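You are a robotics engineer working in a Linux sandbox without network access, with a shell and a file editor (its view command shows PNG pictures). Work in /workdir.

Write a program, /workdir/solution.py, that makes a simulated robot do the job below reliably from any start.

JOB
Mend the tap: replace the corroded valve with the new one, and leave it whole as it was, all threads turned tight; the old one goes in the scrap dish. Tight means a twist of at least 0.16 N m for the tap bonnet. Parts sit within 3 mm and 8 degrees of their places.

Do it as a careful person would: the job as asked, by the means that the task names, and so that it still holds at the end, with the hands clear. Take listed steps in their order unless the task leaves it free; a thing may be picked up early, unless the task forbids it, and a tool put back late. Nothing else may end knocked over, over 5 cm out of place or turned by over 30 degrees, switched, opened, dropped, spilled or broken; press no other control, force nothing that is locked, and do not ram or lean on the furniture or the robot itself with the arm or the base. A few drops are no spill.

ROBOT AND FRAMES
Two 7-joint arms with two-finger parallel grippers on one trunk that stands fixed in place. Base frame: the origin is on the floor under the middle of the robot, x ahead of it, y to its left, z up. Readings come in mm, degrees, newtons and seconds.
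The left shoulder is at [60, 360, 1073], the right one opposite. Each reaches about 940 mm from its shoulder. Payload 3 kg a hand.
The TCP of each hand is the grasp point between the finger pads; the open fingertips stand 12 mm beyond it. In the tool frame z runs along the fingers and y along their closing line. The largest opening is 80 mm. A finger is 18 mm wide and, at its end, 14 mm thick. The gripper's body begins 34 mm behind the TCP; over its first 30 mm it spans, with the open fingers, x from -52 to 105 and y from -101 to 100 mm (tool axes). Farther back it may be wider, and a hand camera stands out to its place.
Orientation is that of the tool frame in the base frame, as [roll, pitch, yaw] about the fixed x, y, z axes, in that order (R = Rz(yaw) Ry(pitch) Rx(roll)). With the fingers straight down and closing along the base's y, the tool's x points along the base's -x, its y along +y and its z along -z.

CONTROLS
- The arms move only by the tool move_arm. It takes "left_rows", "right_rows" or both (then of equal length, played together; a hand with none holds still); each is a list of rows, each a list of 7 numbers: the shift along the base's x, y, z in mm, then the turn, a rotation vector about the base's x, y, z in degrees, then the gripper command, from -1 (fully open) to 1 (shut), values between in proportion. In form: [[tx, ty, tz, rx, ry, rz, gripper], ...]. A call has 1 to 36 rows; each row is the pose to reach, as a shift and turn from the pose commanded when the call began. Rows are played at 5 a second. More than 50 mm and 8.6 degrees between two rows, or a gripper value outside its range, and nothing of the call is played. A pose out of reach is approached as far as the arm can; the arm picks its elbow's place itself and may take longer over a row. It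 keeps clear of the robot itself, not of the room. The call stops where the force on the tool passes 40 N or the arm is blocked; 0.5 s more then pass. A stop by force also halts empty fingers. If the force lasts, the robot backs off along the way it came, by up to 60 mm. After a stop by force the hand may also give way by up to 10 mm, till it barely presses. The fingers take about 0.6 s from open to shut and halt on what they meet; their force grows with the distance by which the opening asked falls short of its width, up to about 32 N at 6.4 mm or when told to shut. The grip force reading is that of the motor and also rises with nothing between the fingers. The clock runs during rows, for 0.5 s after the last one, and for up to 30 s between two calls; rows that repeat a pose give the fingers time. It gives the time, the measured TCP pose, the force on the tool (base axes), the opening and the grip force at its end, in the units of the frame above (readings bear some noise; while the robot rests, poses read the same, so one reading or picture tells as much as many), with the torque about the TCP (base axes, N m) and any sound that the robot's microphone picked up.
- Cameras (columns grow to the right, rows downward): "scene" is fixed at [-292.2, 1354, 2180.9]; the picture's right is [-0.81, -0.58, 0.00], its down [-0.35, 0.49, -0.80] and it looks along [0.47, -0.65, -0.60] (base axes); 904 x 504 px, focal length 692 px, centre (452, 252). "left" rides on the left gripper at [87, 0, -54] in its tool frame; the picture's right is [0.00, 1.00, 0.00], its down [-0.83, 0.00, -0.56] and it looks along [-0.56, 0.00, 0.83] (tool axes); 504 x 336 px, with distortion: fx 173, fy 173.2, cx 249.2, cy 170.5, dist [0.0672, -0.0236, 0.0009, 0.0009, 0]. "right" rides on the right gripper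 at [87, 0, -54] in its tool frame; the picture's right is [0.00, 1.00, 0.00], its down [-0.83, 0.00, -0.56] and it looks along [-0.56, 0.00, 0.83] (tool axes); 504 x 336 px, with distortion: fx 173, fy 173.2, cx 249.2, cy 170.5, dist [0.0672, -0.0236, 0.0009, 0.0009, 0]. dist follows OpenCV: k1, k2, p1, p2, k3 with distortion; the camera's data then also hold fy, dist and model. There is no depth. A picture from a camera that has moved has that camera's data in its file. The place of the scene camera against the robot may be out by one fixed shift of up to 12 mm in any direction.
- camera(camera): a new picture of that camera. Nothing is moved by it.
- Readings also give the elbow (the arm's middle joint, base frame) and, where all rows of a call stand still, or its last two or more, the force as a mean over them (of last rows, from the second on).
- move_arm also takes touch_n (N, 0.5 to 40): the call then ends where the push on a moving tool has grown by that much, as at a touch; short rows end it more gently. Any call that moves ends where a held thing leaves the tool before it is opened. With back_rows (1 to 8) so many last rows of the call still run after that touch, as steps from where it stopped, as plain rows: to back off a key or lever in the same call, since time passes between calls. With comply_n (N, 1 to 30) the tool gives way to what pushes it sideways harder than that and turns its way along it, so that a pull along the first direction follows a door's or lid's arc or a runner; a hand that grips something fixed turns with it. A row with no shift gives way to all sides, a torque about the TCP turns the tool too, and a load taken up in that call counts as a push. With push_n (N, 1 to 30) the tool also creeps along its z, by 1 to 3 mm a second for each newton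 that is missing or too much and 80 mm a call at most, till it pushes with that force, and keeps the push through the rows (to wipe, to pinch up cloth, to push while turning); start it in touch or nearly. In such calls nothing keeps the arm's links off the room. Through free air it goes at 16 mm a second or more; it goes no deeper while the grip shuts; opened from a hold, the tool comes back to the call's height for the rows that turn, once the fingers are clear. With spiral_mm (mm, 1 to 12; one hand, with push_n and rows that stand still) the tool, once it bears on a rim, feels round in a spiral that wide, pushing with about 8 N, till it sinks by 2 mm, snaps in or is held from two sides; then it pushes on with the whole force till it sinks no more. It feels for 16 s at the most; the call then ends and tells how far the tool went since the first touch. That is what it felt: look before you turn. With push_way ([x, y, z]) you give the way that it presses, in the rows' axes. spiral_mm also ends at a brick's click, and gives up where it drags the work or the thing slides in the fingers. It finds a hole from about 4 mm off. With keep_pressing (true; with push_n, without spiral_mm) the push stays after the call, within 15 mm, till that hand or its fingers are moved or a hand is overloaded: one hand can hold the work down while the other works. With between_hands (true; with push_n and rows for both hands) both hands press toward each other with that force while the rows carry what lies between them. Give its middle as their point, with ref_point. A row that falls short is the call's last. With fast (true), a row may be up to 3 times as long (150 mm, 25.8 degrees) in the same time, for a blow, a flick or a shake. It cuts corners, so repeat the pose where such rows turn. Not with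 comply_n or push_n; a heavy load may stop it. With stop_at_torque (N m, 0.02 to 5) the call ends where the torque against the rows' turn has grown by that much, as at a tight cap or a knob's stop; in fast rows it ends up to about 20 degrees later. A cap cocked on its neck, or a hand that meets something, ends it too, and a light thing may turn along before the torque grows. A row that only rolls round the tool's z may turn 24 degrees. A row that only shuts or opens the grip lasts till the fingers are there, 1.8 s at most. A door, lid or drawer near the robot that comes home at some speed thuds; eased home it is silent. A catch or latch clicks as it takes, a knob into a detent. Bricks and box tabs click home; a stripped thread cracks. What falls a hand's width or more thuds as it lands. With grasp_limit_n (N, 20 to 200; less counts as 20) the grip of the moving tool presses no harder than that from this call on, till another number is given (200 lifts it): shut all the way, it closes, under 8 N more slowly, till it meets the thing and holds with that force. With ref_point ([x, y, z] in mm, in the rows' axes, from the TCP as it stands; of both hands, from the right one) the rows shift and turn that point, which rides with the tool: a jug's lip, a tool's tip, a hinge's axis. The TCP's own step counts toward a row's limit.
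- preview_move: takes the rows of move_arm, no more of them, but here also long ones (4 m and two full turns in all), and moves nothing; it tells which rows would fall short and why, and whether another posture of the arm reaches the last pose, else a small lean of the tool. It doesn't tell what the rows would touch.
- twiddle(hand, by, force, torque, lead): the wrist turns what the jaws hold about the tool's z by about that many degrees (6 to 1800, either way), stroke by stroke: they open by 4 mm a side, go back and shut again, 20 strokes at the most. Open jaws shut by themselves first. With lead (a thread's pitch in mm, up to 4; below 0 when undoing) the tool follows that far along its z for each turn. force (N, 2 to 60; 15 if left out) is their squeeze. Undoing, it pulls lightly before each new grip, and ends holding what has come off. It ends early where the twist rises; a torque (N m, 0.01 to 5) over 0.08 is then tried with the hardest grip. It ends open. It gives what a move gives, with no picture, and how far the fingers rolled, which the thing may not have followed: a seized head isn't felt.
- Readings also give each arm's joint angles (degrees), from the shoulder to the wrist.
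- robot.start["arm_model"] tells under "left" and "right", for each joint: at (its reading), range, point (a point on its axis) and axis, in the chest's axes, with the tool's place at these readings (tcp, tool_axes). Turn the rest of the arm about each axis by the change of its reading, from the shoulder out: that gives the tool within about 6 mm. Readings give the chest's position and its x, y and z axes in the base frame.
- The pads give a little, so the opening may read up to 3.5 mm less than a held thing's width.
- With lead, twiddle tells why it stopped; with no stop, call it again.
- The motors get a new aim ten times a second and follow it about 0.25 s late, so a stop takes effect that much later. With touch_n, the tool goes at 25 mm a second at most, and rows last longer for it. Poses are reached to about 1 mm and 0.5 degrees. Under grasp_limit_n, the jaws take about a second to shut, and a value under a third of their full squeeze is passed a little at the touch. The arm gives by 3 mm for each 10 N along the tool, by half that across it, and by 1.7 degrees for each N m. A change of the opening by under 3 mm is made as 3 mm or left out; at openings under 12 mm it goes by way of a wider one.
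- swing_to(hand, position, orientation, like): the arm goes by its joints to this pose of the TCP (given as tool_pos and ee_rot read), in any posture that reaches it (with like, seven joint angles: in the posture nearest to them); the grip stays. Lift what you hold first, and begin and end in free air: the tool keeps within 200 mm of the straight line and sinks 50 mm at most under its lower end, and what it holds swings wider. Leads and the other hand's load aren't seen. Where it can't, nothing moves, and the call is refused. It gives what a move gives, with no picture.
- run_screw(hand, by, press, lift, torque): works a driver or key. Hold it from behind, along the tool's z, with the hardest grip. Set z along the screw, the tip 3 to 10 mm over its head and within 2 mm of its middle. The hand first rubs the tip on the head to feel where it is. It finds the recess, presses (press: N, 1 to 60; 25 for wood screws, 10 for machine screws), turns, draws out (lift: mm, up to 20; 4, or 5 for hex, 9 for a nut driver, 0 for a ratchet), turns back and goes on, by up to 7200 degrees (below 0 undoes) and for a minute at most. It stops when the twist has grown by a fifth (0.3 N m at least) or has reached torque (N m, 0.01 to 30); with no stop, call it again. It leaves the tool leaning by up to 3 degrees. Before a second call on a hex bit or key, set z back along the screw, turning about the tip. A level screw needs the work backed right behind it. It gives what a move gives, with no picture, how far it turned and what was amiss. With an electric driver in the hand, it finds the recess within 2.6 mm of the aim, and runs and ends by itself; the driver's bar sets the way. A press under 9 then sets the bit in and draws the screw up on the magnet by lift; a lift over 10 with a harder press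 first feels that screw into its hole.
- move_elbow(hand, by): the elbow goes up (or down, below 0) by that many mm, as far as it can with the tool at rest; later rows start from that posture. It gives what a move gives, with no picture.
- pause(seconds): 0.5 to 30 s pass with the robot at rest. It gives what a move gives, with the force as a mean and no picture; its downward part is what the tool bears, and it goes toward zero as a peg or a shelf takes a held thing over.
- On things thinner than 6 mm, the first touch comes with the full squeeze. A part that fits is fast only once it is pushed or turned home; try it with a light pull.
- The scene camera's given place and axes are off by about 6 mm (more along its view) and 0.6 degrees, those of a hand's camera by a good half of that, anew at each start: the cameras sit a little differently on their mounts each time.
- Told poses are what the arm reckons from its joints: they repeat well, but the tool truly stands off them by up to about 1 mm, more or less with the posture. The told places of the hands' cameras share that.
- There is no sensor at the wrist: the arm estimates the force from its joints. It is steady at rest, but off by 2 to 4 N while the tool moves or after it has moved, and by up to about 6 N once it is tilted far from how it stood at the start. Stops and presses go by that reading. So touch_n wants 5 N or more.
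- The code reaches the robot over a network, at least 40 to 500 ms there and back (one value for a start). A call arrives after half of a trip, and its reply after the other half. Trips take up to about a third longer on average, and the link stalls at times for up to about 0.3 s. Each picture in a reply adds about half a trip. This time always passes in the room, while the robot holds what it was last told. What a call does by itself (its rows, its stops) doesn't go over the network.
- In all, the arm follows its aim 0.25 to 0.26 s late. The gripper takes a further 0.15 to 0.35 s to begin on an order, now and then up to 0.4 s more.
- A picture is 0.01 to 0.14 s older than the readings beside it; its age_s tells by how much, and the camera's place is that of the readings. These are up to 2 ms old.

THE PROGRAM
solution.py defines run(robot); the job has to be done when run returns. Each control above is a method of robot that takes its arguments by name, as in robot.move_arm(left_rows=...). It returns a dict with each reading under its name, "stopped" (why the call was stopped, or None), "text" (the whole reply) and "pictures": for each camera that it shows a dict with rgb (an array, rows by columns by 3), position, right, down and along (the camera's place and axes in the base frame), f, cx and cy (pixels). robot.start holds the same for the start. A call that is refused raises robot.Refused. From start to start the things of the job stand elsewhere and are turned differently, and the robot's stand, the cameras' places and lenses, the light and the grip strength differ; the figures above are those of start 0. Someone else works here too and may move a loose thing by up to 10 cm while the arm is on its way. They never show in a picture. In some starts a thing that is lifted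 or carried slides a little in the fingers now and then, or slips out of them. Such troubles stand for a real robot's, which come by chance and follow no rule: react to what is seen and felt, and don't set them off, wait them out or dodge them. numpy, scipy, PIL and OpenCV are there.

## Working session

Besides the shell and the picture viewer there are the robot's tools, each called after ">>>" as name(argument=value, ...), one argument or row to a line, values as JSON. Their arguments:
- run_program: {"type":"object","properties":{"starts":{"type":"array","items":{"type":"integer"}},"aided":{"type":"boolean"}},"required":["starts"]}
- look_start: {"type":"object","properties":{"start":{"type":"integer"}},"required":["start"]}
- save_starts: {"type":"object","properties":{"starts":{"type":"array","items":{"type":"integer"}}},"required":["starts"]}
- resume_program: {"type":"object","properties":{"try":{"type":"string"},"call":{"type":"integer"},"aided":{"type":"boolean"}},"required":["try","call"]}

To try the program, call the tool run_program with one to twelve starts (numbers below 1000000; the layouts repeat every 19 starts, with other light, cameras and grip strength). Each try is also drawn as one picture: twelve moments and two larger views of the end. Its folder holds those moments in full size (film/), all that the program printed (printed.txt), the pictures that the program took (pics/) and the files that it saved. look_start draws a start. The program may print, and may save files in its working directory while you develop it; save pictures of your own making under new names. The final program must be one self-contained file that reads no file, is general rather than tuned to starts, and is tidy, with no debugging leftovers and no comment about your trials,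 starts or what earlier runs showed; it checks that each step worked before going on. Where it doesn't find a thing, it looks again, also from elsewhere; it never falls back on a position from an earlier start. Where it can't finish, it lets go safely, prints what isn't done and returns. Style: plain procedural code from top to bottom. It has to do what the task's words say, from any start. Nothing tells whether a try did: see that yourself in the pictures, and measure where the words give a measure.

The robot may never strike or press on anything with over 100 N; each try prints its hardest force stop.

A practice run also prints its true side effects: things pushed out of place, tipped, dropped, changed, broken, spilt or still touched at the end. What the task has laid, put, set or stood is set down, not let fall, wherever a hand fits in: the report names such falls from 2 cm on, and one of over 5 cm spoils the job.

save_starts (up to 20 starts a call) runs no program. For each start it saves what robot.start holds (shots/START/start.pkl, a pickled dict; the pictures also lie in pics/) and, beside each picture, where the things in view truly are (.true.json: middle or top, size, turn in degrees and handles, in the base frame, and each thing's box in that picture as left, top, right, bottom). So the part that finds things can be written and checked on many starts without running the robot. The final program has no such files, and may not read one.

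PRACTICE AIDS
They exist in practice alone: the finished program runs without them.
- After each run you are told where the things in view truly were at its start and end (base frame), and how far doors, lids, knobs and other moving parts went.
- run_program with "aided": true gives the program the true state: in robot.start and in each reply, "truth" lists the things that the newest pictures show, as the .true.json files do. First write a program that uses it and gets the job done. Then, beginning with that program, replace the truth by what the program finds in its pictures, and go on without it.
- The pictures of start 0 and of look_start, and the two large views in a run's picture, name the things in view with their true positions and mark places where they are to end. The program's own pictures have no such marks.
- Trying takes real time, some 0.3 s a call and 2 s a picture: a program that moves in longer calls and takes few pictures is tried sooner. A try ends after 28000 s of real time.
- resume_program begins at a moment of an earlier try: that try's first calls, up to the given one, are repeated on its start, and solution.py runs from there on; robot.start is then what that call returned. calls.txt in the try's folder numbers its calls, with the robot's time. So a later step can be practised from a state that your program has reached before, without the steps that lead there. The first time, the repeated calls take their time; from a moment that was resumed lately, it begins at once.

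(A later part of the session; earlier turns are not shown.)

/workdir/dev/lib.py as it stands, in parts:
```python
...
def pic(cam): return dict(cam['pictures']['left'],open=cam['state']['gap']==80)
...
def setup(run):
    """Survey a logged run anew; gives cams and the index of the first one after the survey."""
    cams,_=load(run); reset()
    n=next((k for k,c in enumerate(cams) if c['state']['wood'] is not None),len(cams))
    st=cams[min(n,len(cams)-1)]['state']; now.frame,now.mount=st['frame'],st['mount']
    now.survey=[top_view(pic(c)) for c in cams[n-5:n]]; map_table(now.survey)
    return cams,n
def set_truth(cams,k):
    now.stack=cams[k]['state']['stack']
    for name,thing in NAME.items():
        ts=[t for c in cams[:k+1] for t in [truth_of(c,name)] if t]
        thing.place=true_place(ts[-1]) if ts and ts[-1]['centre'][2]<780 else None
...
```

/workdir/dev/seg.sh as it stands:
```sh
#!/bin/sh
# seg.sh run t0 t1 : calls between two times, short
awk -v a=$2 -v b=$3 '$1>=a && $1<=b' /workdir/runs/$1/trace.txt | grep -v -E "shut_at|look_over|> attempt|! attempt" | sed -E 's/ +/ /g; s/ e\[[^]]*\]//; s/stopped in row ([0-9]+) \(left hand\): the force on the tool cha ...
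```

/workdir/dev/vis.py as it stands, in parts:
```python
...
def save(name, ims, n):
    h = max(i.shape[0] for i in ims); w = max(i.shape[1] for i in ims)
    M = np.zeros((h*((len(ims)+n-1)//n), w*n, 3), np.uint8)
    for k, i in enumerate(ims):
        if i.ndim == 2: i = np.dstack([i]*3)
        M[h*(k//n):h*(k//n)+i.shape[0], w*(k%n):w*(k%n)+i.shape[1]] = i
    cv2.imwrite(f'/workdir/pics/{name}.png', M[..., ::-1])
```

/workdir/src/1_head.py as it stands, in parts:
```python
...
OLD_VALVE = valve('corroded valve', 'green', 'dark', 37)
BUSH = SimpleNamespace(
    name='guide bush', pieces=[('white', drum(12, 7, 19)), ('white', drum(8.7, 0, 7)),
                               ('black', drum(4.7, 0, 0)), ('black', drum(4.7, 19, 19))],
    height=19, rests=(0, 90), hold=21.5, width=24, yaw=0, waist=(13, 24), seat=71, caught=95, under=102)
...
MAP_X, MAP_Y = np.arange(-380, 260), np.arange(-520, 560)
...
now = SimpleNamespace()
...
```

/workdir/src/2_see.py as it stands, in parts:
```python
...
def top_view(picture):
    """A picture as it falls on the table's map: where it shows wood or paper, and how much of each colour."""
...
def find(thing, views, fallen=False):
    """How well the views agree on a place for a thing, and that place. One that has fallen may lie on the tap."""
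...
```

>>> run_program(
  starts=[6,8,9,10,11,12,13,14,15,16],
  aided=true,
)

```text
start 6: the program ran to its end; ended at 994 s after 617 calls; force stops 0; side effects: none; picture: runs/026_start6/film.png
truly, at the start (base frame, mm): new valve middle [605.0, 56.0, 762.0], turned -168.0 degrees; tap bonnet middle [730.0, 140.0, 842.0], turned -90.0 degrees; scrap top [684.0, -120.0, 744.0], turned -63.0 degrees; scrap dish middle [684.0, -120.0, 751.0], turned -63.0 degrees; tap leaflet middle [883.0, 17.0, 873.0], turned -85.0 degrees
truly, at the end (base frame, mm): new valve middle [730.0, 140.0, 820.0], turned -25.0 degrees; guide bush middle [730.0, 140.0, 820.0], turned -90.0 degrees; tap bonnet middle [730.0, 140.0, 842.0], turned -91.0 degrees; corroded valve middle [685.0, -120.0, 766.0], turned -105.0 degrees; scrap top [684.0, -120.0, 744.0], turned -63.0 degrees; tap leaflet middle [883.0, 17.0, 873.0], turned -85.0 degrees; scrap dish middle [684.0, -120.0, 751.0], turned -63.0 degrees; siphon leaflet middle [921.0, 490.0, 873.0], turned 90.0 degrees; square iron post middle [1120.0, 65.0, 813.0], turned 90.0 degrees
Mishap: own drop of the corroded valve.
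Mishap: own drop of the corroded valve.
Mishap: own drop of the new valve.
Mishap: the new valve slipped out of the fingers.
Mishap: own drop of the bonnet.
Mishap: own drop of the bonnet.
The tap is mended.

start 8: the program ran to its end; ended at 1085 s after 729 calls; force stops 2, the hardest at 40 N; side effects: none; picture: runs/026_start8/film.png
truly, at the start (base frame, mm): new valve middle [671.0, 29.0, 762.0], turned -166.0 degrees; tap bonnet middle [730.0, 140.0, 842.0], turned -90.0 degrees; scrap top [715.0, -75.0, 744.0], turned -44.0 degrees; scrap dish middle [715.0, -75.0, 751.0], turned -44.0 degrees
truly, at the end (base frame, mm): new valve middle [730.0, 140.0, 820.0], turned -81.0 degrees; guide bush middle [730.0, 139.0, 820.0], turned -36.0 degrees; tap bonnet middle [730.0, 140.0, 842.0], turned -91.0 degrees; corroded valve middle [716.0, -75.0, 766.0], turned -105.0 degrees; scrap top [715.0, -75.0, 744.0], turned -44.0 degrees; tap leaflet middle [947.0, 8.0, 873.0], turned -91.0 degrees; scrap dish middle [715.0, -75.0, 751.0], turned -44.0 degrees; siphon leaflet middle [921.0, 490.0, 873.0], turned 90.0 degrees
Mishap: own drop of the bonnet.
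Mishap: the hand did not get to its aim (stopped in row 2 (left hand): the force on the tool passed its limit at 40 N (the readings are from after the stop); the commanded pose is now the measured one).
Mishap: own drop of the guide bush.
Mishap: own drop of the corroded valve.
Mishap: own drop of the corroded valve.
Mishap: own drop of the new valve.
Mishap: own drop of the guide bush.
Mishap: own drop of the guide bush.
Mishap: the guide bush is not felt where it is seen.
The tap is mended.

start 9: the program ran to its end; ended at 784 s after 582 calls; force stops 0; side effects: none; picture: runs/026_start9/film.png
truly, at the start (base frame, mm): new valve middle [600.0, 52.0, 762.0], turned -92.0 degrees; tap bonnet middle [730.0, 140.0, 842.0], turned -90.0 degrees; scrap top [658.0, -116.0, 744.0], turned 177.0 degrees; scrap dish middle [658.0, -116.0, 751.0], turned 177.0 degrees; tap leaflet middle [880.0, -36.0, 873.0], turned -90.0 degrees
truly, at the end (base frame, mm): new valve middle [731.0, 140.0, 820.0], turned -164.0 degrees; guide bush middle [880.0, 183.0, 751.0], turned 46.0 degrees; tap bonnet middle [689.0, 419.0, 772.0], turned -90.0 degrees; corroded valve middle [658.0, -132.0, 751.0], turned 88.0 degrees; scrap top [658.0, -116.0, 744.0], turned 177.0 degrees; tap leaflet middle [880.0, -36.0, 873.0], turned -90.0 degrees; scrap dish middle [658.0, -116.0, 751.0], turned 177.0 degrees; siphon leaflet middle [921.0, 490.0, 873.0], turned 90.0 degrees; square iron post middle [1120.0, 65.0, 813.0], turned 90.0 degrees; siphon foot middle [1120.0, 240.0, 768.0], turned 90.0 degrees; tube stopper middle [1120.0, 17.0, 757.0], turned -90.0 degrees
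Mishap: own drop of the bonnet.
Mishap: own drop of the corroded valve.
Mishap: the new valve slipped out of the fingers.
Mishap: own drop of the new valve.
Mishap: own drop of the guide bush.
Mishap: own drop of the guide bush.
Mishap: own drop of the guide bush.
Mishap: the guide bush slipped out of the fingers.
Stopped: the guide bush is not to be found. Not done: put back the guide bush; put on the bonnet; screw the bonnet tight.

start 10: the program ran to its end; ended at 916 s after 613 calls; force stops 1, the hardest at 40 N; side effects: none; picture: runs/026_start10/film.png
truly, at the start (base frame, mm): new valve middle [733.0, 13.0, 762.0], turned 146.0 degrees; tap bonnet middle [680.0, 190.0, 842.0], turned -90.0 degrees; scrap top [710.0, -80.0, 744.0], turned -90.0 degrees; scrap dish middle [710.0, -80.0, 751.0], turned -90.0 degrees
truly, at the end (base frame, mm): guide bush middle [680.0, 189.0, 820.0], turned 99.0 degrees; tap bonnet middle [680.0, 190.0, 842.0], turned -91.0 degrees; corroded valve middle [704.0, -82.0, 766.0], turned -105.0 degrees; scrap top [710.0, -80.0, 744.0], turned -90.0 degrees; tap leaflet middle [886.0, 58.0, 873.0], turned -93.0 degrees; scrap dish middle [710.0, -80.0, 751.0], turned -90.0 degrees; siphon leaflet middle [871.0, 540.0, 873.0], turned 90.0 degrees; square iron post middle [1070.0, 115.0, 813.0], turned 90.0 degrees
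Mishap: own drop of the bonnet.
Mishap: the hand did not get to its aim (stopped in row 2 (left hand): the force on the tool passed its limit at 40 N (the readings are from after the stop); the commanded pose is now the measured one).
Mishap: own drop of the new valve.
Mishap: own drop of the guide bush.
Mishap: own drop of the guide bush.
Mishap: own drop of the guide bush.
Mishap: the jaws did not close on the bonnet.
Mishap: own drop of the bonnet.
The tap is mended.

start 11: the program ran to its end; ended at 515 s after 353 calls; force stops 3, the hardest at 40 N; side effects: none; picture: runs/026_start11/film.png
truly, at the start (base frame, mm): new valve middle [661.0, -2.0, 762.0], turned 179.0 degrees; tap bonnet middle [730.0, 140.0, 842.0], turned -90.0 degrees; scrap top [760.0, -130.0, 744.0], turned -90.0 degrees; scrap dish middle [760.0, -130.0, 751.0], turned -90.0 degrees
truly, at the end (base frame, mm): new valve middle [661.0, -2.0, 762.0], turned 178.0 degrees; guide bush middle [645.0, 278.0, 749.0], turned -67.0 degrees; tap bonnet middle [707.0, 419.0, 772.0], turned -90.0 degrees; corroded valve middle [633.0, -174.0, 747.0], turned -44.0 degrees; scrap top [760.0, -130.0, 744.0], turned -90.0 degrees; scrap dish middle [760.0, -130.0, 751.0], turned -90.0 degrees; tap leaflet middle [932.0, 42.0, 873.0], turned -89.0 degrees
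Mishap: own drop of the bonnet.
Mishap: the hand did not get to its aim (stopped in row 2 (left hand): the force on the tool passed its limit at 40 N (the readings are from after the stop); the commanded pose is now the measured one).
Mishap: the hand did not get to its aim (stopped in row 2 (left hand): the force on the tool passed its limit at 40 N (the readings are from after the stop); the commanded pose is now the measured one).
Mishap: the hand did not get to its aim (stopped in row 2 (left hand): the force on the tool passed its limit at 40 N (the readings are from after the stop); the commanded pose is now the measured one).
Mishap: own drop of the bonnet.
Mishap: own drop of the guide bush.
Mishap: own drop of the guide bush.
Mishap: own drop of the corroded valve.
Mishap: the corroded valve slipped out of the fingers.
Stopped: the scrap dish is out of reach. Not done: put the corroded valve in the dish; put in the new valve; put back the guide bush; put on the bonnet; screw the bonnet tight.

start 12: the program ran to its end; ended at 820 s after 589 calls; force stops 0; side effects: none; picture: runs/026_start12/film.png
truly, at the start (base frame, mm): new valve middle [636.0, -163.0, 762.0], turned -104.0 degrees; tap bonnet middle [630.0, 90.0, 842.0], turned -90.0 degrees; scrap top [508.0, 5.0, 744.0], turned 125.0 degrees; siphon leaflet middle [821.0, 440.0, 873.0], turned 90.0 degrees; tap leaflet middle [815.0, -51.0, 873.0], turned -100.0 degrees
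truly, at the end (base frame, mm): new valve middle [630.0, 90.0, 820.0], turned -89.0 degrees; guide bush middle [630.0, 90.0, 820.0], turned 67.0 degrees; tap bonnet middle [630.0, 90.0, 842.0], turned -92.0 degrees; corroded valve middle [508.0, 5.0, 766.0], turned -95.0 degrees; scrap top [508.0, 5.0, 744.0], turned 125.0 degrees; tap leaflet middle [815.0, -51.0, 873.0], turned -100.0 degrees; scrap dish middle [508.0, 5.0, 751.0], turned 125.0 degrees; siphon leaflet middle [821.0, 440.0, 873.0], turned 90.0 degrees
Mishap: own drop of the corroded valve.
Mishap: own drop of the corroded valve.
Mishap: own drop of the new valve.
Mishap: own drop of the guide bush.
Mishap: the jaws did not close on the bonnet.
Mishap: own drop of the bonnet.
The tap is mended.

start 13: the program ran to its end; ended at 593 s after 530 calls; force stops 0; side effects: ct valve old was dropped, not set down; picture: runs/026_start13/film.png
truly, at the start (base frame, mm): new valve middle [784.0, 18.0, 762.0], turned -134.0 degrees; tap bonnet middle [730.0, 140.0, 842.0], turned -90.0 degrees; scrap top [760.0, -130.0, 744.0], turned -90.0 degrees; scrap dish middle [760.0, -130.0, 751.0], turned -90.0 degrees; siphon leaflet middle [921.0, 490.0, 873.0], turned 90.0 degrees
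truly, at the end (base frame, mm): new valve middle [784.0, 18.0, 762.0], turned -134.0 degrees; guide bush middle [630.0, -60.0, 749.0], turned -90.0 degrees; tap bonnet middle [711.0, 420.0, 772.0], turned -90.0 degrees; corroded valve middle [749.0, -176.0, 763.0], turned -154.0 degrees; scrap top [760.0, -130.0, 744.0], turned -90.0 degrees; scrap dish middle [760.0, -130.0, 751.0], turned -90.0 degrees; tap leaflet middle [932.0, 25.0, 873.0], turned -91.0 degrees
Mishap: own drop of the corroded valve.
Mishap: the hand cannot get at the corroded valve.
Mishap: the hand cannot get at the corroded valve.
Mishap: the hand cannot get at the corroded valve.
Mishap: the hand cannot get at the corroded valve.
Mishap: the hand cannot get at the corroded valve.
Mishap: the hand cannot get at the corroded valve.
Mishap: the hand cannot get at the corroded valve.
Mishap: the hand cannot get at the corroded valve.
Mishap: the hand cannot get at the corroded valve.
Stopped: too many mishaps. Not done: put the corroded valve in the dish; put in the new valve; put back the guide bush; put on the bonnet; screw the bonnet tight.

start 14: the program ran to its end; ended at 510 s after 355 calls; force stops 1, the hardest at 40 N; side effects: none; picture: runs/026_start14/film.png
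truly, at the start (base frame, mm): new valve middle [537.0, -85.0, 762.0], turned 64.0 degrees; tap bonnet middle [680.0, 90.0, 842.0], turned -90.0 degrees; scrap top [686.0, -96.0, 744.0], turned 148.0 degrees; scrap dish middle [686.0, -96.0, 751.0], turned 148.0 degrees; tap leaflet middle [881.0, -48.0, 873.0], turned -89.0 degrees
truly, at the end (base frame, mm): new valve middle [537.0, -85.0, 762.0], turned 64.0 degrees; guide bush middle [600.0, 229.0, 749.0], turned -84.0 degrees; tap bonnet middle [660.0, 368.0, 772.0], turned -90.0 degrees; corroded valve middle [677.0, -92.0, 751.0], turned 75.0 degrees; scrap top [686.0, -96.0, 744.0], turned 148.0 degrees; scrap dish middle [686.0, -96.0, 751.0], turned 148.0 degrees; tap leaflet middle [881.0, -48.0, 873.0], turned -89.0 degrees
Mishap: own drop of the bonnet.
Mishap: the hand did not get to its aim (stopped in row 2 (left hand): the force on the tool passed its limit at 40 N (the readings are from after the stop); the commanded pose is now the measured one).
Mishap: own drop of the guide bush.
Mishap: own drop of the guide bush.
Mishap: own drop of the corroded valve.
Mishap: own drop of the corroded valve.
Stopped: the corroded valve is not to be found. Not done: put the corroded valve in the dish; put in the new valve; put back the guide bush; put on the bonnet; screw the bonnet tight.

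start 15: the program ran to its end; ended at 786 s after 539 calls; force stops 0; side effects: none; picture: runs/026_start15/film.png
truly, at the start (base frame, mm): new valve middle [607.0, -42.0, 762.0], turned 121.0 degrees; tap bonnet middle [680.0, 240.0, 842.0], turned -90.0 degrees; scrap top [710.0, -30.0, 744.0], turned -90.0 degrees; scrap dish middle [710.0, -30.0, 751.0], turned -90.0 degrees
truly, at the end (base frame, mm): new valve middle [680.0, 240.0, 820.0], turned 62.0 degrees; guide bush middle [680.0, 240.0, 820.0], turned -93.0 degrees; tap bonnet middle [680.0, 240.0, 842.0], turned 90.0 degrees; corroded valve middle [702.0, -32.0, 766.0], turned -104.0 degrees; scrap top [710.0, -30.0, 744.0], turned -90.0 degrees; tap leaflet middle [898.0, 91.0, 873.0], turned -91.0 degrees; scrap dish middle [710.0, -30.0, 751.0], turned -90.0 degrees; siphon leaflet middle [871.0, 590.0, 873.0], turned 90.0 degrees
Mishap: own drop of the guide bush.
Mishap: own drop of the corroded valve.
Mishap: own drop of the corroded valve.
Mishap: own drop of the new valve.
Mishap: own drop of the bonnet.
Mishap: own drop of the bonnet.
The tap is mended.

start 16: the program ran to its end; ended at 303 s after 189 calls; force stops 0; side effects: ct bush on the floor; picture: runs/026_start16/film.png
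truly, at the start (base frame, mm): new valve middle [644.0, 26.0, 762.0], turned 169.0 degrees; tap bonnet middle [730.0, 90.0, 842.0], turned -90.0 degrees; scrap top [600.0, -75.0, 744.0], turned 96.0 degrees; scrap dish middle [600.0, -75.0, 751.0], turned 96.0 degrees
truly, at the end (base frame, mm): new valve middle [644.0, 26.0, 762.0], turned 169.0 degrees; tap bonnet middle [690.0, 371.0, 772.0], turned -90.0 degrees; corroded valve middle [730.0, 90.0, 820.0], turned -90.0 degrees; scrap top [600.0, -75.0, 744.0], turned 96.0 degrees; tap leaflet middle [911.0, -92.0, 873.0], turned -91.0 degrees; scrap dish middle [600.0, -75.0, 751.0], turned 96.0 degrees; siphon leaflet middle [921.0, 440.0, 873.0], turned 90.0 degrees; square iron post middle [1120.0, 15.0, 813.0], turned 90.0 degrees; siphon foot middle [1120.0, 190.0, 768.0], turned 90.0 degrees
Mishap: own drop of the bonnet.
Mishap: own drop of the guide bush.
Stopped: the guide bush is not to be found. Not done: take out the guide bush; put the corroded valve in the dish; put in the new valve; put back the guide bush; put on the bonnet; screw the bonnet tight.
```

```bash
cd /workdir && t=$(grep -m1 "DROP bonnet" runs/026_start11/trace.txt | awk '{print $1}'); echo $t; dev/seg.sh 026_start11 $(echo "$t-6"|bc) $(echo "$t+60"|bc) 130 | sed 's/stops so far.*//' | head -70
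```

```text
151.7bash: bc: command not found
bash: bc: command not found
```

```bash
cd /workdir && python dev/ev.py 026_start11 "corroded valve" "DROP corroded" | head -40; echo; python dev/ev.py 026_start13 "corroded valve" "DROP corroded" | head -20; echo;  python dev/ev.py 026_start14 "corroded valve" "DROP corroded" | head -30; echo; python dev/ev.py 026_start9 "guide bush" 560 | tail -22
```

```text
397 DROP  [0.0 0.0 99.2 0.0 0.0]
399 ! set_down Mishap('own drop of the corroded valve')
406 CAM19 TRUE [-2.5 1.7 84.0] y-86 t11
412 < locate = [30.6 -270.3 11.0 89.7 0.0]
421 touch -2.6 -2.0 113.8 -0.1 -0.4
422 < over_seat = -0.2
422 > grip  (0 0 94.8 0 0) 8
429 < shut_at = 8.7
429 ch  (94 11.82)
429 > set_down (10.5 -268.0 41.6 -15.0 20.0)
432 SLIP 3.0 -144.0 135.1 -7.7 10.2
432 ! set_down Mishap('the corroded valve slipped out of the fingers')
440 CAM21 TRUE [71.5 -129.3 7.0] y-88 t97
445 < locate = [30.5 -270.4 11.0 90.0 0.0]
476 < locate = [71.8 -129.6 7.0 -0.5 97.0]
476 > pick_up 
476 ch  (76 -5.83)
493 < shut_at = 8.4
494 #324 preview left hand would fall short: row 2, 3, 4 (row 2: the arm is stretched; short by 12.0 mm and 14.0 degrees; another post
494 ch  (None -inf)
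494 ! scrap_old_valve Stuck('the scrap dish is out of reach')
494 ch  (71 37.48)
494 < free_spot  = [-100.0 -320.0]
494 ch  (3 34.46)
494 > set_down (-92.3 -304.9 15.9 -135 -35.0)
510 touch -94.1 -306.9 16.5 -135.3 -35.1

223 DROP  [3.1 -80.3 134.6 -4.5 6.0]
224 ! set_down Mishap('own drop of the corroded valve')
231 CAM7 TRUE [19.3 -316.0 22.6] y-153 t54
236 < locate = [30.6 -270.3 11.0 90.0 0.0]
276 < locate = [35.7 -325.8 7.0 115.9 97.0]
276 > pick_up 
276 #174 preview left hand would fall short: row 6 (row 6: the arm is stretched; short by 28.0 mm and 0.0 degrees; no clear posture re
276 ch  (138 -117.00)
276 ! pick_up Mishap('the hand cannot get at the corroded valve')
286 < locate = [31.0 -270.3 11.0 90.0 0.0]
340 < locate = [35.1 -325.8 7.0 117.1 97.0]
340 > pick_up 
340 #235 preview left hand would fall short: row 6 (row 6: the arm is stretched; short by 20.0 mm and 0.0 degrees; no clear posture re
340 ch  (138 -117.00)
340 ! pick_up Mishap('the hand cannot get at the corroded valve')
350 < locate = [31.5 -270.3 11.0 90.0 0.0]
362 < locate = [35.1 -324.8 7.0 117.3 97.0]
362 > pick_up 
362 #260 preview left hand would fall short: row 6 (row 6: the arm is stretched; short by 18.0 mm and 0.0 degrees; no clear posture re
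362 ch  (138 -117.00)

281 DROP  [0.0 0.0 108.1 0.0 0.0]
282 ! set_down Mishap('own drop of the corroded valve')
290 CAM7 TRUE [-70.9 -1.8 6.9] y142 t97
295 < locate = [5.4 -186.2 11.0 148.3 0.0]
322 < locate = [-66.4 2.9 7.0 38.5 97.0]
322 > pick_up 
322 ch  (234 4.82)
333 < shut_at = 7.9
334 ch  (234 10.70)
334 > set_down (6.9 -174.8 21.8 -30.0 20.0)
336 DROP  [-61.0 9.3 52.9 8.5 32.2]
337 ! set_down Mishap('own drop of the corroded valve')
346 CAM12 TRUE [-76.9 6.2 6.9] y108 t97
350 < locate = [5.3 -186.1 11.0 148.6 0.0]
379 < locate = [-77.1 5.9 7.0 9.2 97.0]
379 > pick_up 
379 ch  (42 13.03)
390 < shut_at = 8.1
391 ch  (234 10.54)
391 > set_down (4.0 -184.8 22.1 -30.0 20.0)
400 touch 4.3 -186.4 22.0 -30.0 20.1
410 CAM17 TRUE [-3.3 -182.0 10.9] y74 t97
414 < locate = [5.4 -185.9 11.0 148.7 0.0]
508 ! locate Stuck('the corroded valve is not to be found')

607 ch  (32 4.34)
619 < shut_at = 23.1
620 ch  (105 16.00)
620 < free_spot  = [-100.0 140.0]
620 ch  (12 20.30)
620 > set_down (-100.0 140.0 18.5 0 0.0)
620 DROP  [15.4 144.1 26.5 30.0 0.0]
622 ! set_down Mishap('own drop of the guide bush')
639 CAM38 TRUE [26.2 135.5 10.5] y-131 t90
650 < locate = [26.2 135.7 12.0 132.9 90.0]
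650 ch  (14 -34.50)
650 > pick_up 
650 ch  (10 -3.33)
660 < shut_at = 22.2
661 ch  (105 16.00)
661 < free_spot  = [-100.0 140.0]
661 ch  (2 33.64)
661 > set_down (-103.0 138.2 18.6 -150 -46.2)
665 SLIP -25.8 139.5 84.0 -87.2 1.5
665 ! set_down Mishap('the guide bush slipped out of the fingers')
683 CAM41 TRUE [150.1 43.4 10.5] y45 t65
783 ! locate Stuck('the guide bush is not to be found')
```

```bash
cd /workdir && dev/seg.sh 026_start11 146 200 130 | sed 's/stops so far.*//' | head -48; cd dev; python - <<'E'
from lib import *
ims=[]
for run,ks in (('026_start14',(19,20,21)),('026_start13',(9,10,12)),('026_start9',(41,42,43))):
    cams,n=setup(run)
    for k in ks:
        set_truth(cams,k); p=pic(cams[k]); v=top_view(p); th=BUSH if '9' in run else OLD_VALVE; th.place=None
        print(run,k,find(th,[v],True))
        ims.append(cv2.resize(p['rgb'][:250,100:400],None,fx=1.3,fy=1.3))
m=(now.table*100+now.floor*50+(MAP_X[:,None]>now.wall)*90).astype(np.uint8); cv2.circle(m,(43+520,150+380),10,255,2)
ims.append(cv2.resize(m,(390,325)))
save('a',ims,3)
E
```

```text
 146.7 #75 [-0.1 -0.1 134.3 -135.2 0.1] g11.8 T-0.06 
 149.2 #76 [0.4 0.3 134.4 27.6 0.2] g11.8 T-0.03 
 150.2 #77 [0.2 -0.0 134.4 45.2 0.0] g11.8 T-0.05 
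 150.2 > comes_loose 
 151.7 #78 [-0.3 0.1 140.5 45.1 0.0] g11.8 T-0.09 
 151.7 < comes_loose = True
 151.7 > clear_away bonnet 45
 151.7 > put_aside 
 151.7 < choose list369 arr 70 (bonnet) = (241 36.75)
 151.7 < free_spot bonnet = [-20.0 280.0]
 151.7 < choose list19 [6.0 5.0 4.0 3.0 2.0 1.0 0.0 1.0 2.0 3.0] 70 = (6 36.75)
 151.7 > set_down (-20.00 280.00 57.00 -90 0.00)
 151.7 DROP bonnet [0.0 0.0 140.8 45.0 0.0]
 153.8 #81 [0.1 0.5 163.0 45.1 0.1] g27.8 T0.03 
 153.8 ! set_down Mishap('own drop of the bonnet')
 153.8 ! put_aside Mishap('own drop of the bonnet')
 153.8 ! clear_away Mishap('own drop of the bonnet')
 153.8 > draw_back 30
 155.2 #82 [0.1 0.4 163.0 45.1 0.0] g49.8 T0.04 
 156.2 #83 [0.0 -0.5 193.2 45.1 0.1] g49.8 T-0.03 
 156.2 > clear_away bonnet 45
 156.2 > take_from_tap bonnet 45
 156.2 > over_seat bonnet
 156.2 > feel_top [0.0 0.0 0.0 0.0 0.0] 152 134 0
 157.6 #84 [-0.2 -0.1 192.6 -0.4 0.1] g49.8 T0.02 
 158.6 #85 [-0.0 -0.1 169.4 -0.1 0.2] g49.8 T0.01 
 160.1 #86 [-0.0 -0.0 168.9 0.0 0.1] g0.0 T0.02 
 162.9 #87 [0.5 -0.2 151.8 -0.1 0.1] e g0.0 T0.15 TOUCH
 163.8 #88 [-0.4 0.1 159.2 -0.1 0.1] g0.0 T-0.02 
 163.8 < feel_top = 139.80
 163.8 < over_seat = -0.20
 163.8 > grip bonnet (0 0 132.80 45 0) 12
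 165.4 #89 [-0.2 0.2 159.4 0.0 0.1] g69.4 T-0.02 
 166.4 #90 [-0.1 0.3 168.3 0.0 0.2] g69.4 T-0.06 
 167.7 #91 [0.2 -0.4 168.2 45.5 0.0] g69.4 T-0.03 
 170.3 #92 [0.2 -0.2 132.9 45.1 0.0] g69.4 T0.07 
 171.2 #93 [0.2 -0.2 133.1 45.1 0.0] g69.4 T0.08 
 173.0 #94 [-0.1 -0.0 134.5 45.1 0.1] g11.8 T-0.05 
 173.0 < take_from_tap = True
 173.0 > put_aside 
 173.0 < choose list369 arr 70 (bonnet) = (241 36.75)
 173.0 < free_spot bonnet = [-20.0 280.0]
 173.0 < choose list19 [6.0 5.0 4.0 3.0 2.0 1.0 0.0 1.0 2.0 3.0] 70 = (6 36.75)
 173.0 > set_down (-20.00 280.00 57.00 -90 0.00)
 174.8 #97 [-0.6 -0.3 135.5 45.1 -0.1] e g11.8 T-0.01 stopped in row 2 (left hand): the force on the tool passed i 
 174.8 ! set_down Mishap('the hand did not get to its aim (stopped in row 2 (left hand): the force on the tool passed its limit at
 174.8 ! put_aside Mishap('the hand did not get to its aim (stopped in row 2 (left hand): the force on the tool passed its limit a
 174.8 ! clear_away Mishap('the hand did not get to its aim (stopped in row 2 (left hand): the force on the tool passed its limit 
026_start14 19 (np.float64(0.5989088592889246), array([   2.44739019, -187.47783615,   10.97421017,  335.52832076,
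         97.        ]))
026_start14 20 (np.float64(0.51684188907904), array([   8.11492269, -188.20426344,   10.97421017,  324.07798925,
         97.        ]))
026_start14 21 (np.float64(0.6329366965991368), array([   3.70855041, -186.34268174,   10.97421017,  331.8970415 ,
         97.        ]))
026_start13 9 (np.float64(0.6045200983312303), array([  21.24780276, -348.58783683,    6.97421017,  277.33785312,
         97.        ]))
026_start13 10 (np.float64(0.7465000860609416), array([  36.61961589, -318.6930664 ,   10.97421017,  324.33132494,
         97.        ]))
026_start13 12 (np.float64(0.7057961821300255), array([  39.43946903, -314.71386623,   10.97421017,  336.78616094,
         97.        ]))
026_start9 41 (np.float64(0.647160726342868), array([60.26869068, 15.30572123, 12.        ,  2.49949572, 90.        ]))
026_start9 42 (np.float64(0.3672222836094543), array([ 68.21273587,  26.2933039 ,  12.        , 107.89430785,
        90.        ]))
026_start9 43 (np.float64(0.665949798894184), array([13.33453617, 49.4220652 , 79.66166704,  0.29511715, 51.14627592]))
```

View /workdir/pics/a.png

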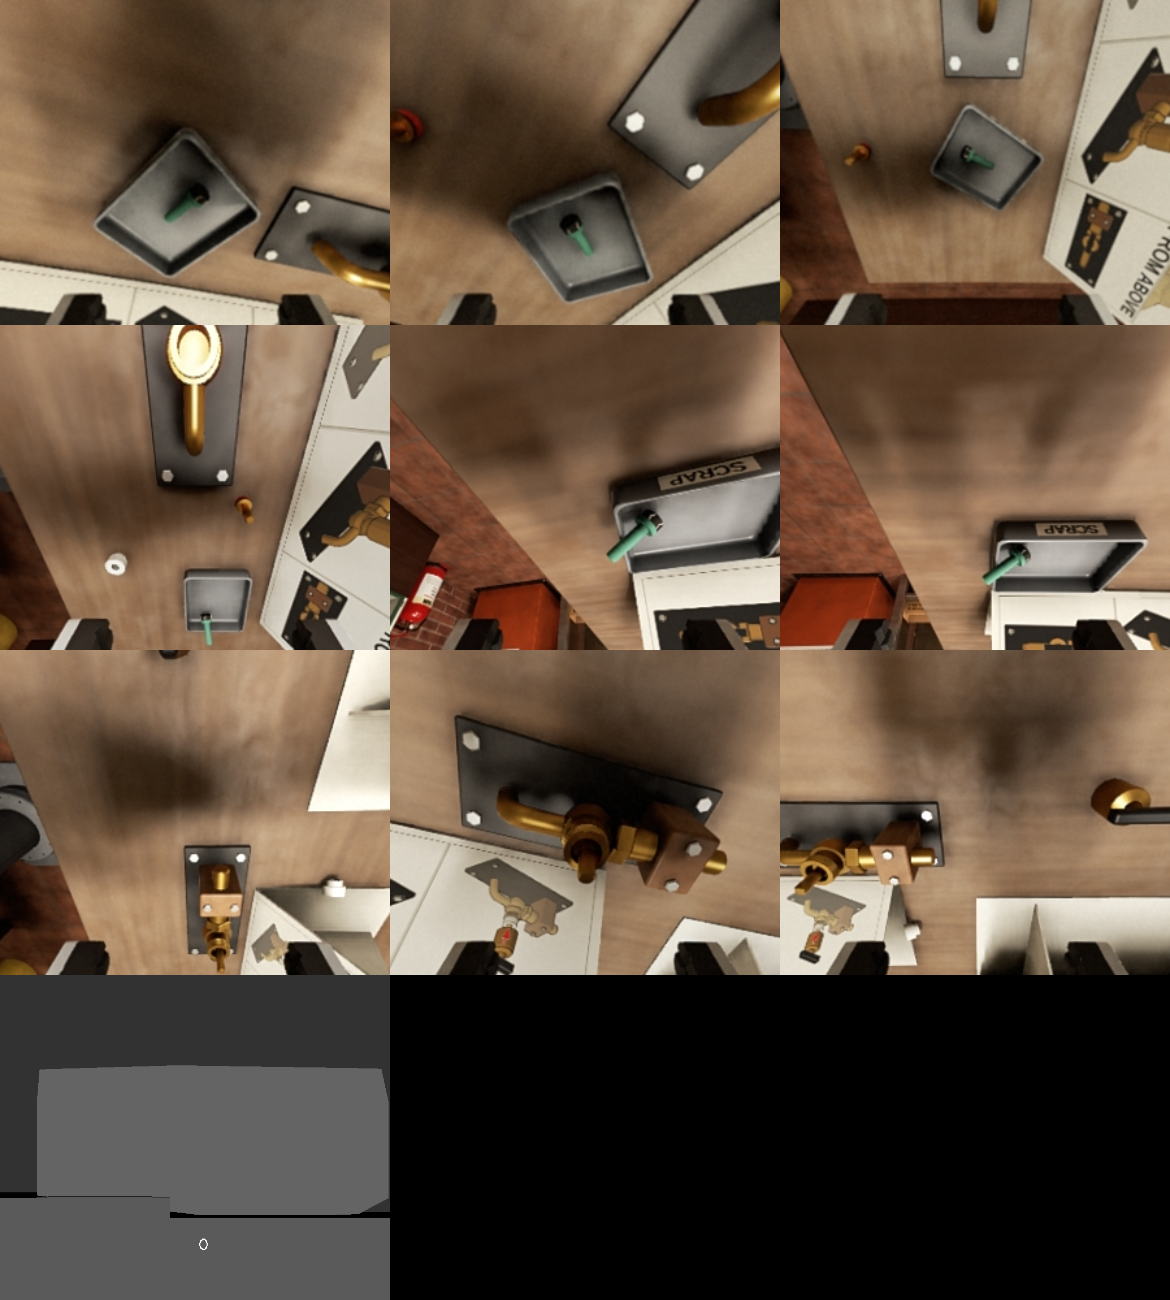

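```bash
cd /workdir && cat runs/02[2-6]*/trace.txt | grep preview | sed -E 's/.*preview //; s/[0-9]+\.[0-9]/N/g' | cut -c1-110 | sort | uniq -c | sort -rn | head -24; dev/seg.sh 026_start11 476 495 200 | sed 's/stops so far.*//' | head -24
```

```text
     50 left hand would fall short: row 9 (row 9: joint 7 at its end (1 is at the shoulder); short by N mm and N degre
     40 left hand would fall short: row 1, 2, 3, 4 (row 1: the arm is stretched; short by N mm and N degrees; another 
     30 left hand would fall short: row 9 (row 9: joint 5, 6 at its end (1 is at the shoulder); short by N mm and N de
     15 left hand would fall short: row 6 (row 6: the arm is stretched; short by N mm and N degrees; no clear posture 
     13 left hand would fall short: row 2, 3, 4 (row 2: the arm is stretched; short by N mm and N degrees; another pos
     11 left hand would fall short: row 5, 6 (row 5: joint 7 at its end (1 is at the shoulder); short by N mm and N de
      7 left hand would fall short: row 5, 6 (row 5: joint 2, 7 at its end (1 is at the shoulder); short by N mm and N
      5 left hand would fall short: row 1, 2, 3, 4, 5 (row 1: the arm is stretched; short by N mm and N degrees; anoth
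      4 left hand would fall short: row 2, 3 (row 2: the arm is stretched; short by N mm and N degrees; another postur
      3 left hand would fall short: row 2, 3, 4 (row 2: the arm is stretched; short by N mm and N degrees; no clear po
      3 left hand would fall short: row 2, 3 (row 2: the arm is stretched; short by N mm and N degrees; no clear postu
      1 left hand would fall short: row 5, 6, 7, 8, 9 (row 5: joint 7 at its end (1 is at the shoulder); short by N mm
      1 left hand would fall short: row 2, 3, 4, 5 (row 2: the arm is stretched; short by N mm and N degrees; another 
      1 left hand would fall short: row 2 (row 2: the arm is stretched; short by N mm and N degrees; another posture o
      1 left hand would fall short: row 10, 11, 12 (row 10: joint 7 at its end (1 is at the shoulder); short by N mm a
 479.0 #316 [23.3 -65.8 104.2 -54.9 -0.3] g30.1 T0.11 
 480.9 #317 [22.6 -66.2 274.1 -54.9 -0.2] g30.1 T0.01 
 485.4 #318 [75.9 -131.1 274.8 -196.1 -35.4] g30.1 T-0.05 
 487.4 #319 [76.2 -131.1 52.2 -195.9 -35.5] g30.1 T-0.11 
 489.9 #320 [76.8 -130.6 16.3 -195.9 -35.4] g30.1 T-0.03 
 490.8 #321 [76.7 -130.6 16.2 -195.9 -35.4] g30.1 T-0.04 
 492.6 #322 [76.7 -130.6 16.2 -195.9 -35.4] g7.9 T-0.04 
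 492.6 > comes_loose 
 494.1 #323 [76.3 -130.5 24.2 -195.9 -35.4] g7.9 T-0.28 
 494.1 < comes_loose = True
 494.1 #324 preview left hand would fall short: row 2, 3, 4 (row 2: the arm is stretched; short by 12.0 mm and 14.0 degrees; another posture of the arm reaches the last p
 494.1 #325 preview left hand would fall short: row 2, 3, 4 (row 2: the arm is stretched; short by 16.0 mm and 18.0 degrees; another posture of the arm reaches the last p
 494.1 #326 preview left hand would fall short: row 2, 3, 4 (row 2: the arm is stretched; short by 13.0 mm and 15.0 degrees; another posture of the arm reaches the last p
 494.1 #327 preview left hand would fall short: row 2, 3, 4 (row 2: the arm is stretched; short by 16.0 mm and 16.0 degrees; no clear posture reaches the last pose from h
 494.1 #328 preview left hand would fall short: row 2, 3, 4 (row 2: the arm is stretched; short by 9.0 mm and 11.0 degrees; another posture of the arm reaches the last po
 494.1 #329 preview left hand would fall short: row 2, 3, 4 (row 2: the arm is stretched; short by 12.0 mm and 16.0 degrees; another posture of the arm reaches the last p
 494.1 #330 preview left hand would fall short: row 2, 3, 4 (row 2: the arm is stretched; short by 18.0 mm and 21.0 degrees; another posture of the arm reaches the last p
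 494.1 #331 preview left hand would fall short: row 2, 3 (row 2: the arm is stretched; short by 21.0 mm and 27.0 degrees; no clear posture reaches the last pose from here
 494.1 #332 preview left hand would fall short: row 2, 3 (row 2: the arm is stretched; short by 16.0 mm and 21.0 degrees; no clear posture reaches the last pose from here
 494.1 #333 preview left hand would fall short: row 2, 3 (row 2: the arm is stretched; short by 9.0 mm and 12.0 degrees; another posture of the arm reaches the last pose)
 494.1 #334 preview left hand would fall short: row 2, 3, 4 (row 2: the arm is stretched; short by 19.0 mm and 19.0 degrees; another posture of the arm reaches the last p
 494.1 #335 preview left hand would fall short: row 2, 3 (row 2: the arm is stretched; short by 13.0 mm and 16.0 degrees; another posture of the arm reaches the last pose
 494.1 #336 preview left hand would fall short: row 2, 3, 4 (row 2: the arm is stretched; short by 23.0 mm and 24.0 degrees; another posture of the arm reaches the last p
 494.1 #337 preview left hand would fall short: row 2, 3, 4 (row 2: the arm is stretched; short by 5.0 mm and 5.0 degrees; another posture of the arm reaches the last pos
```

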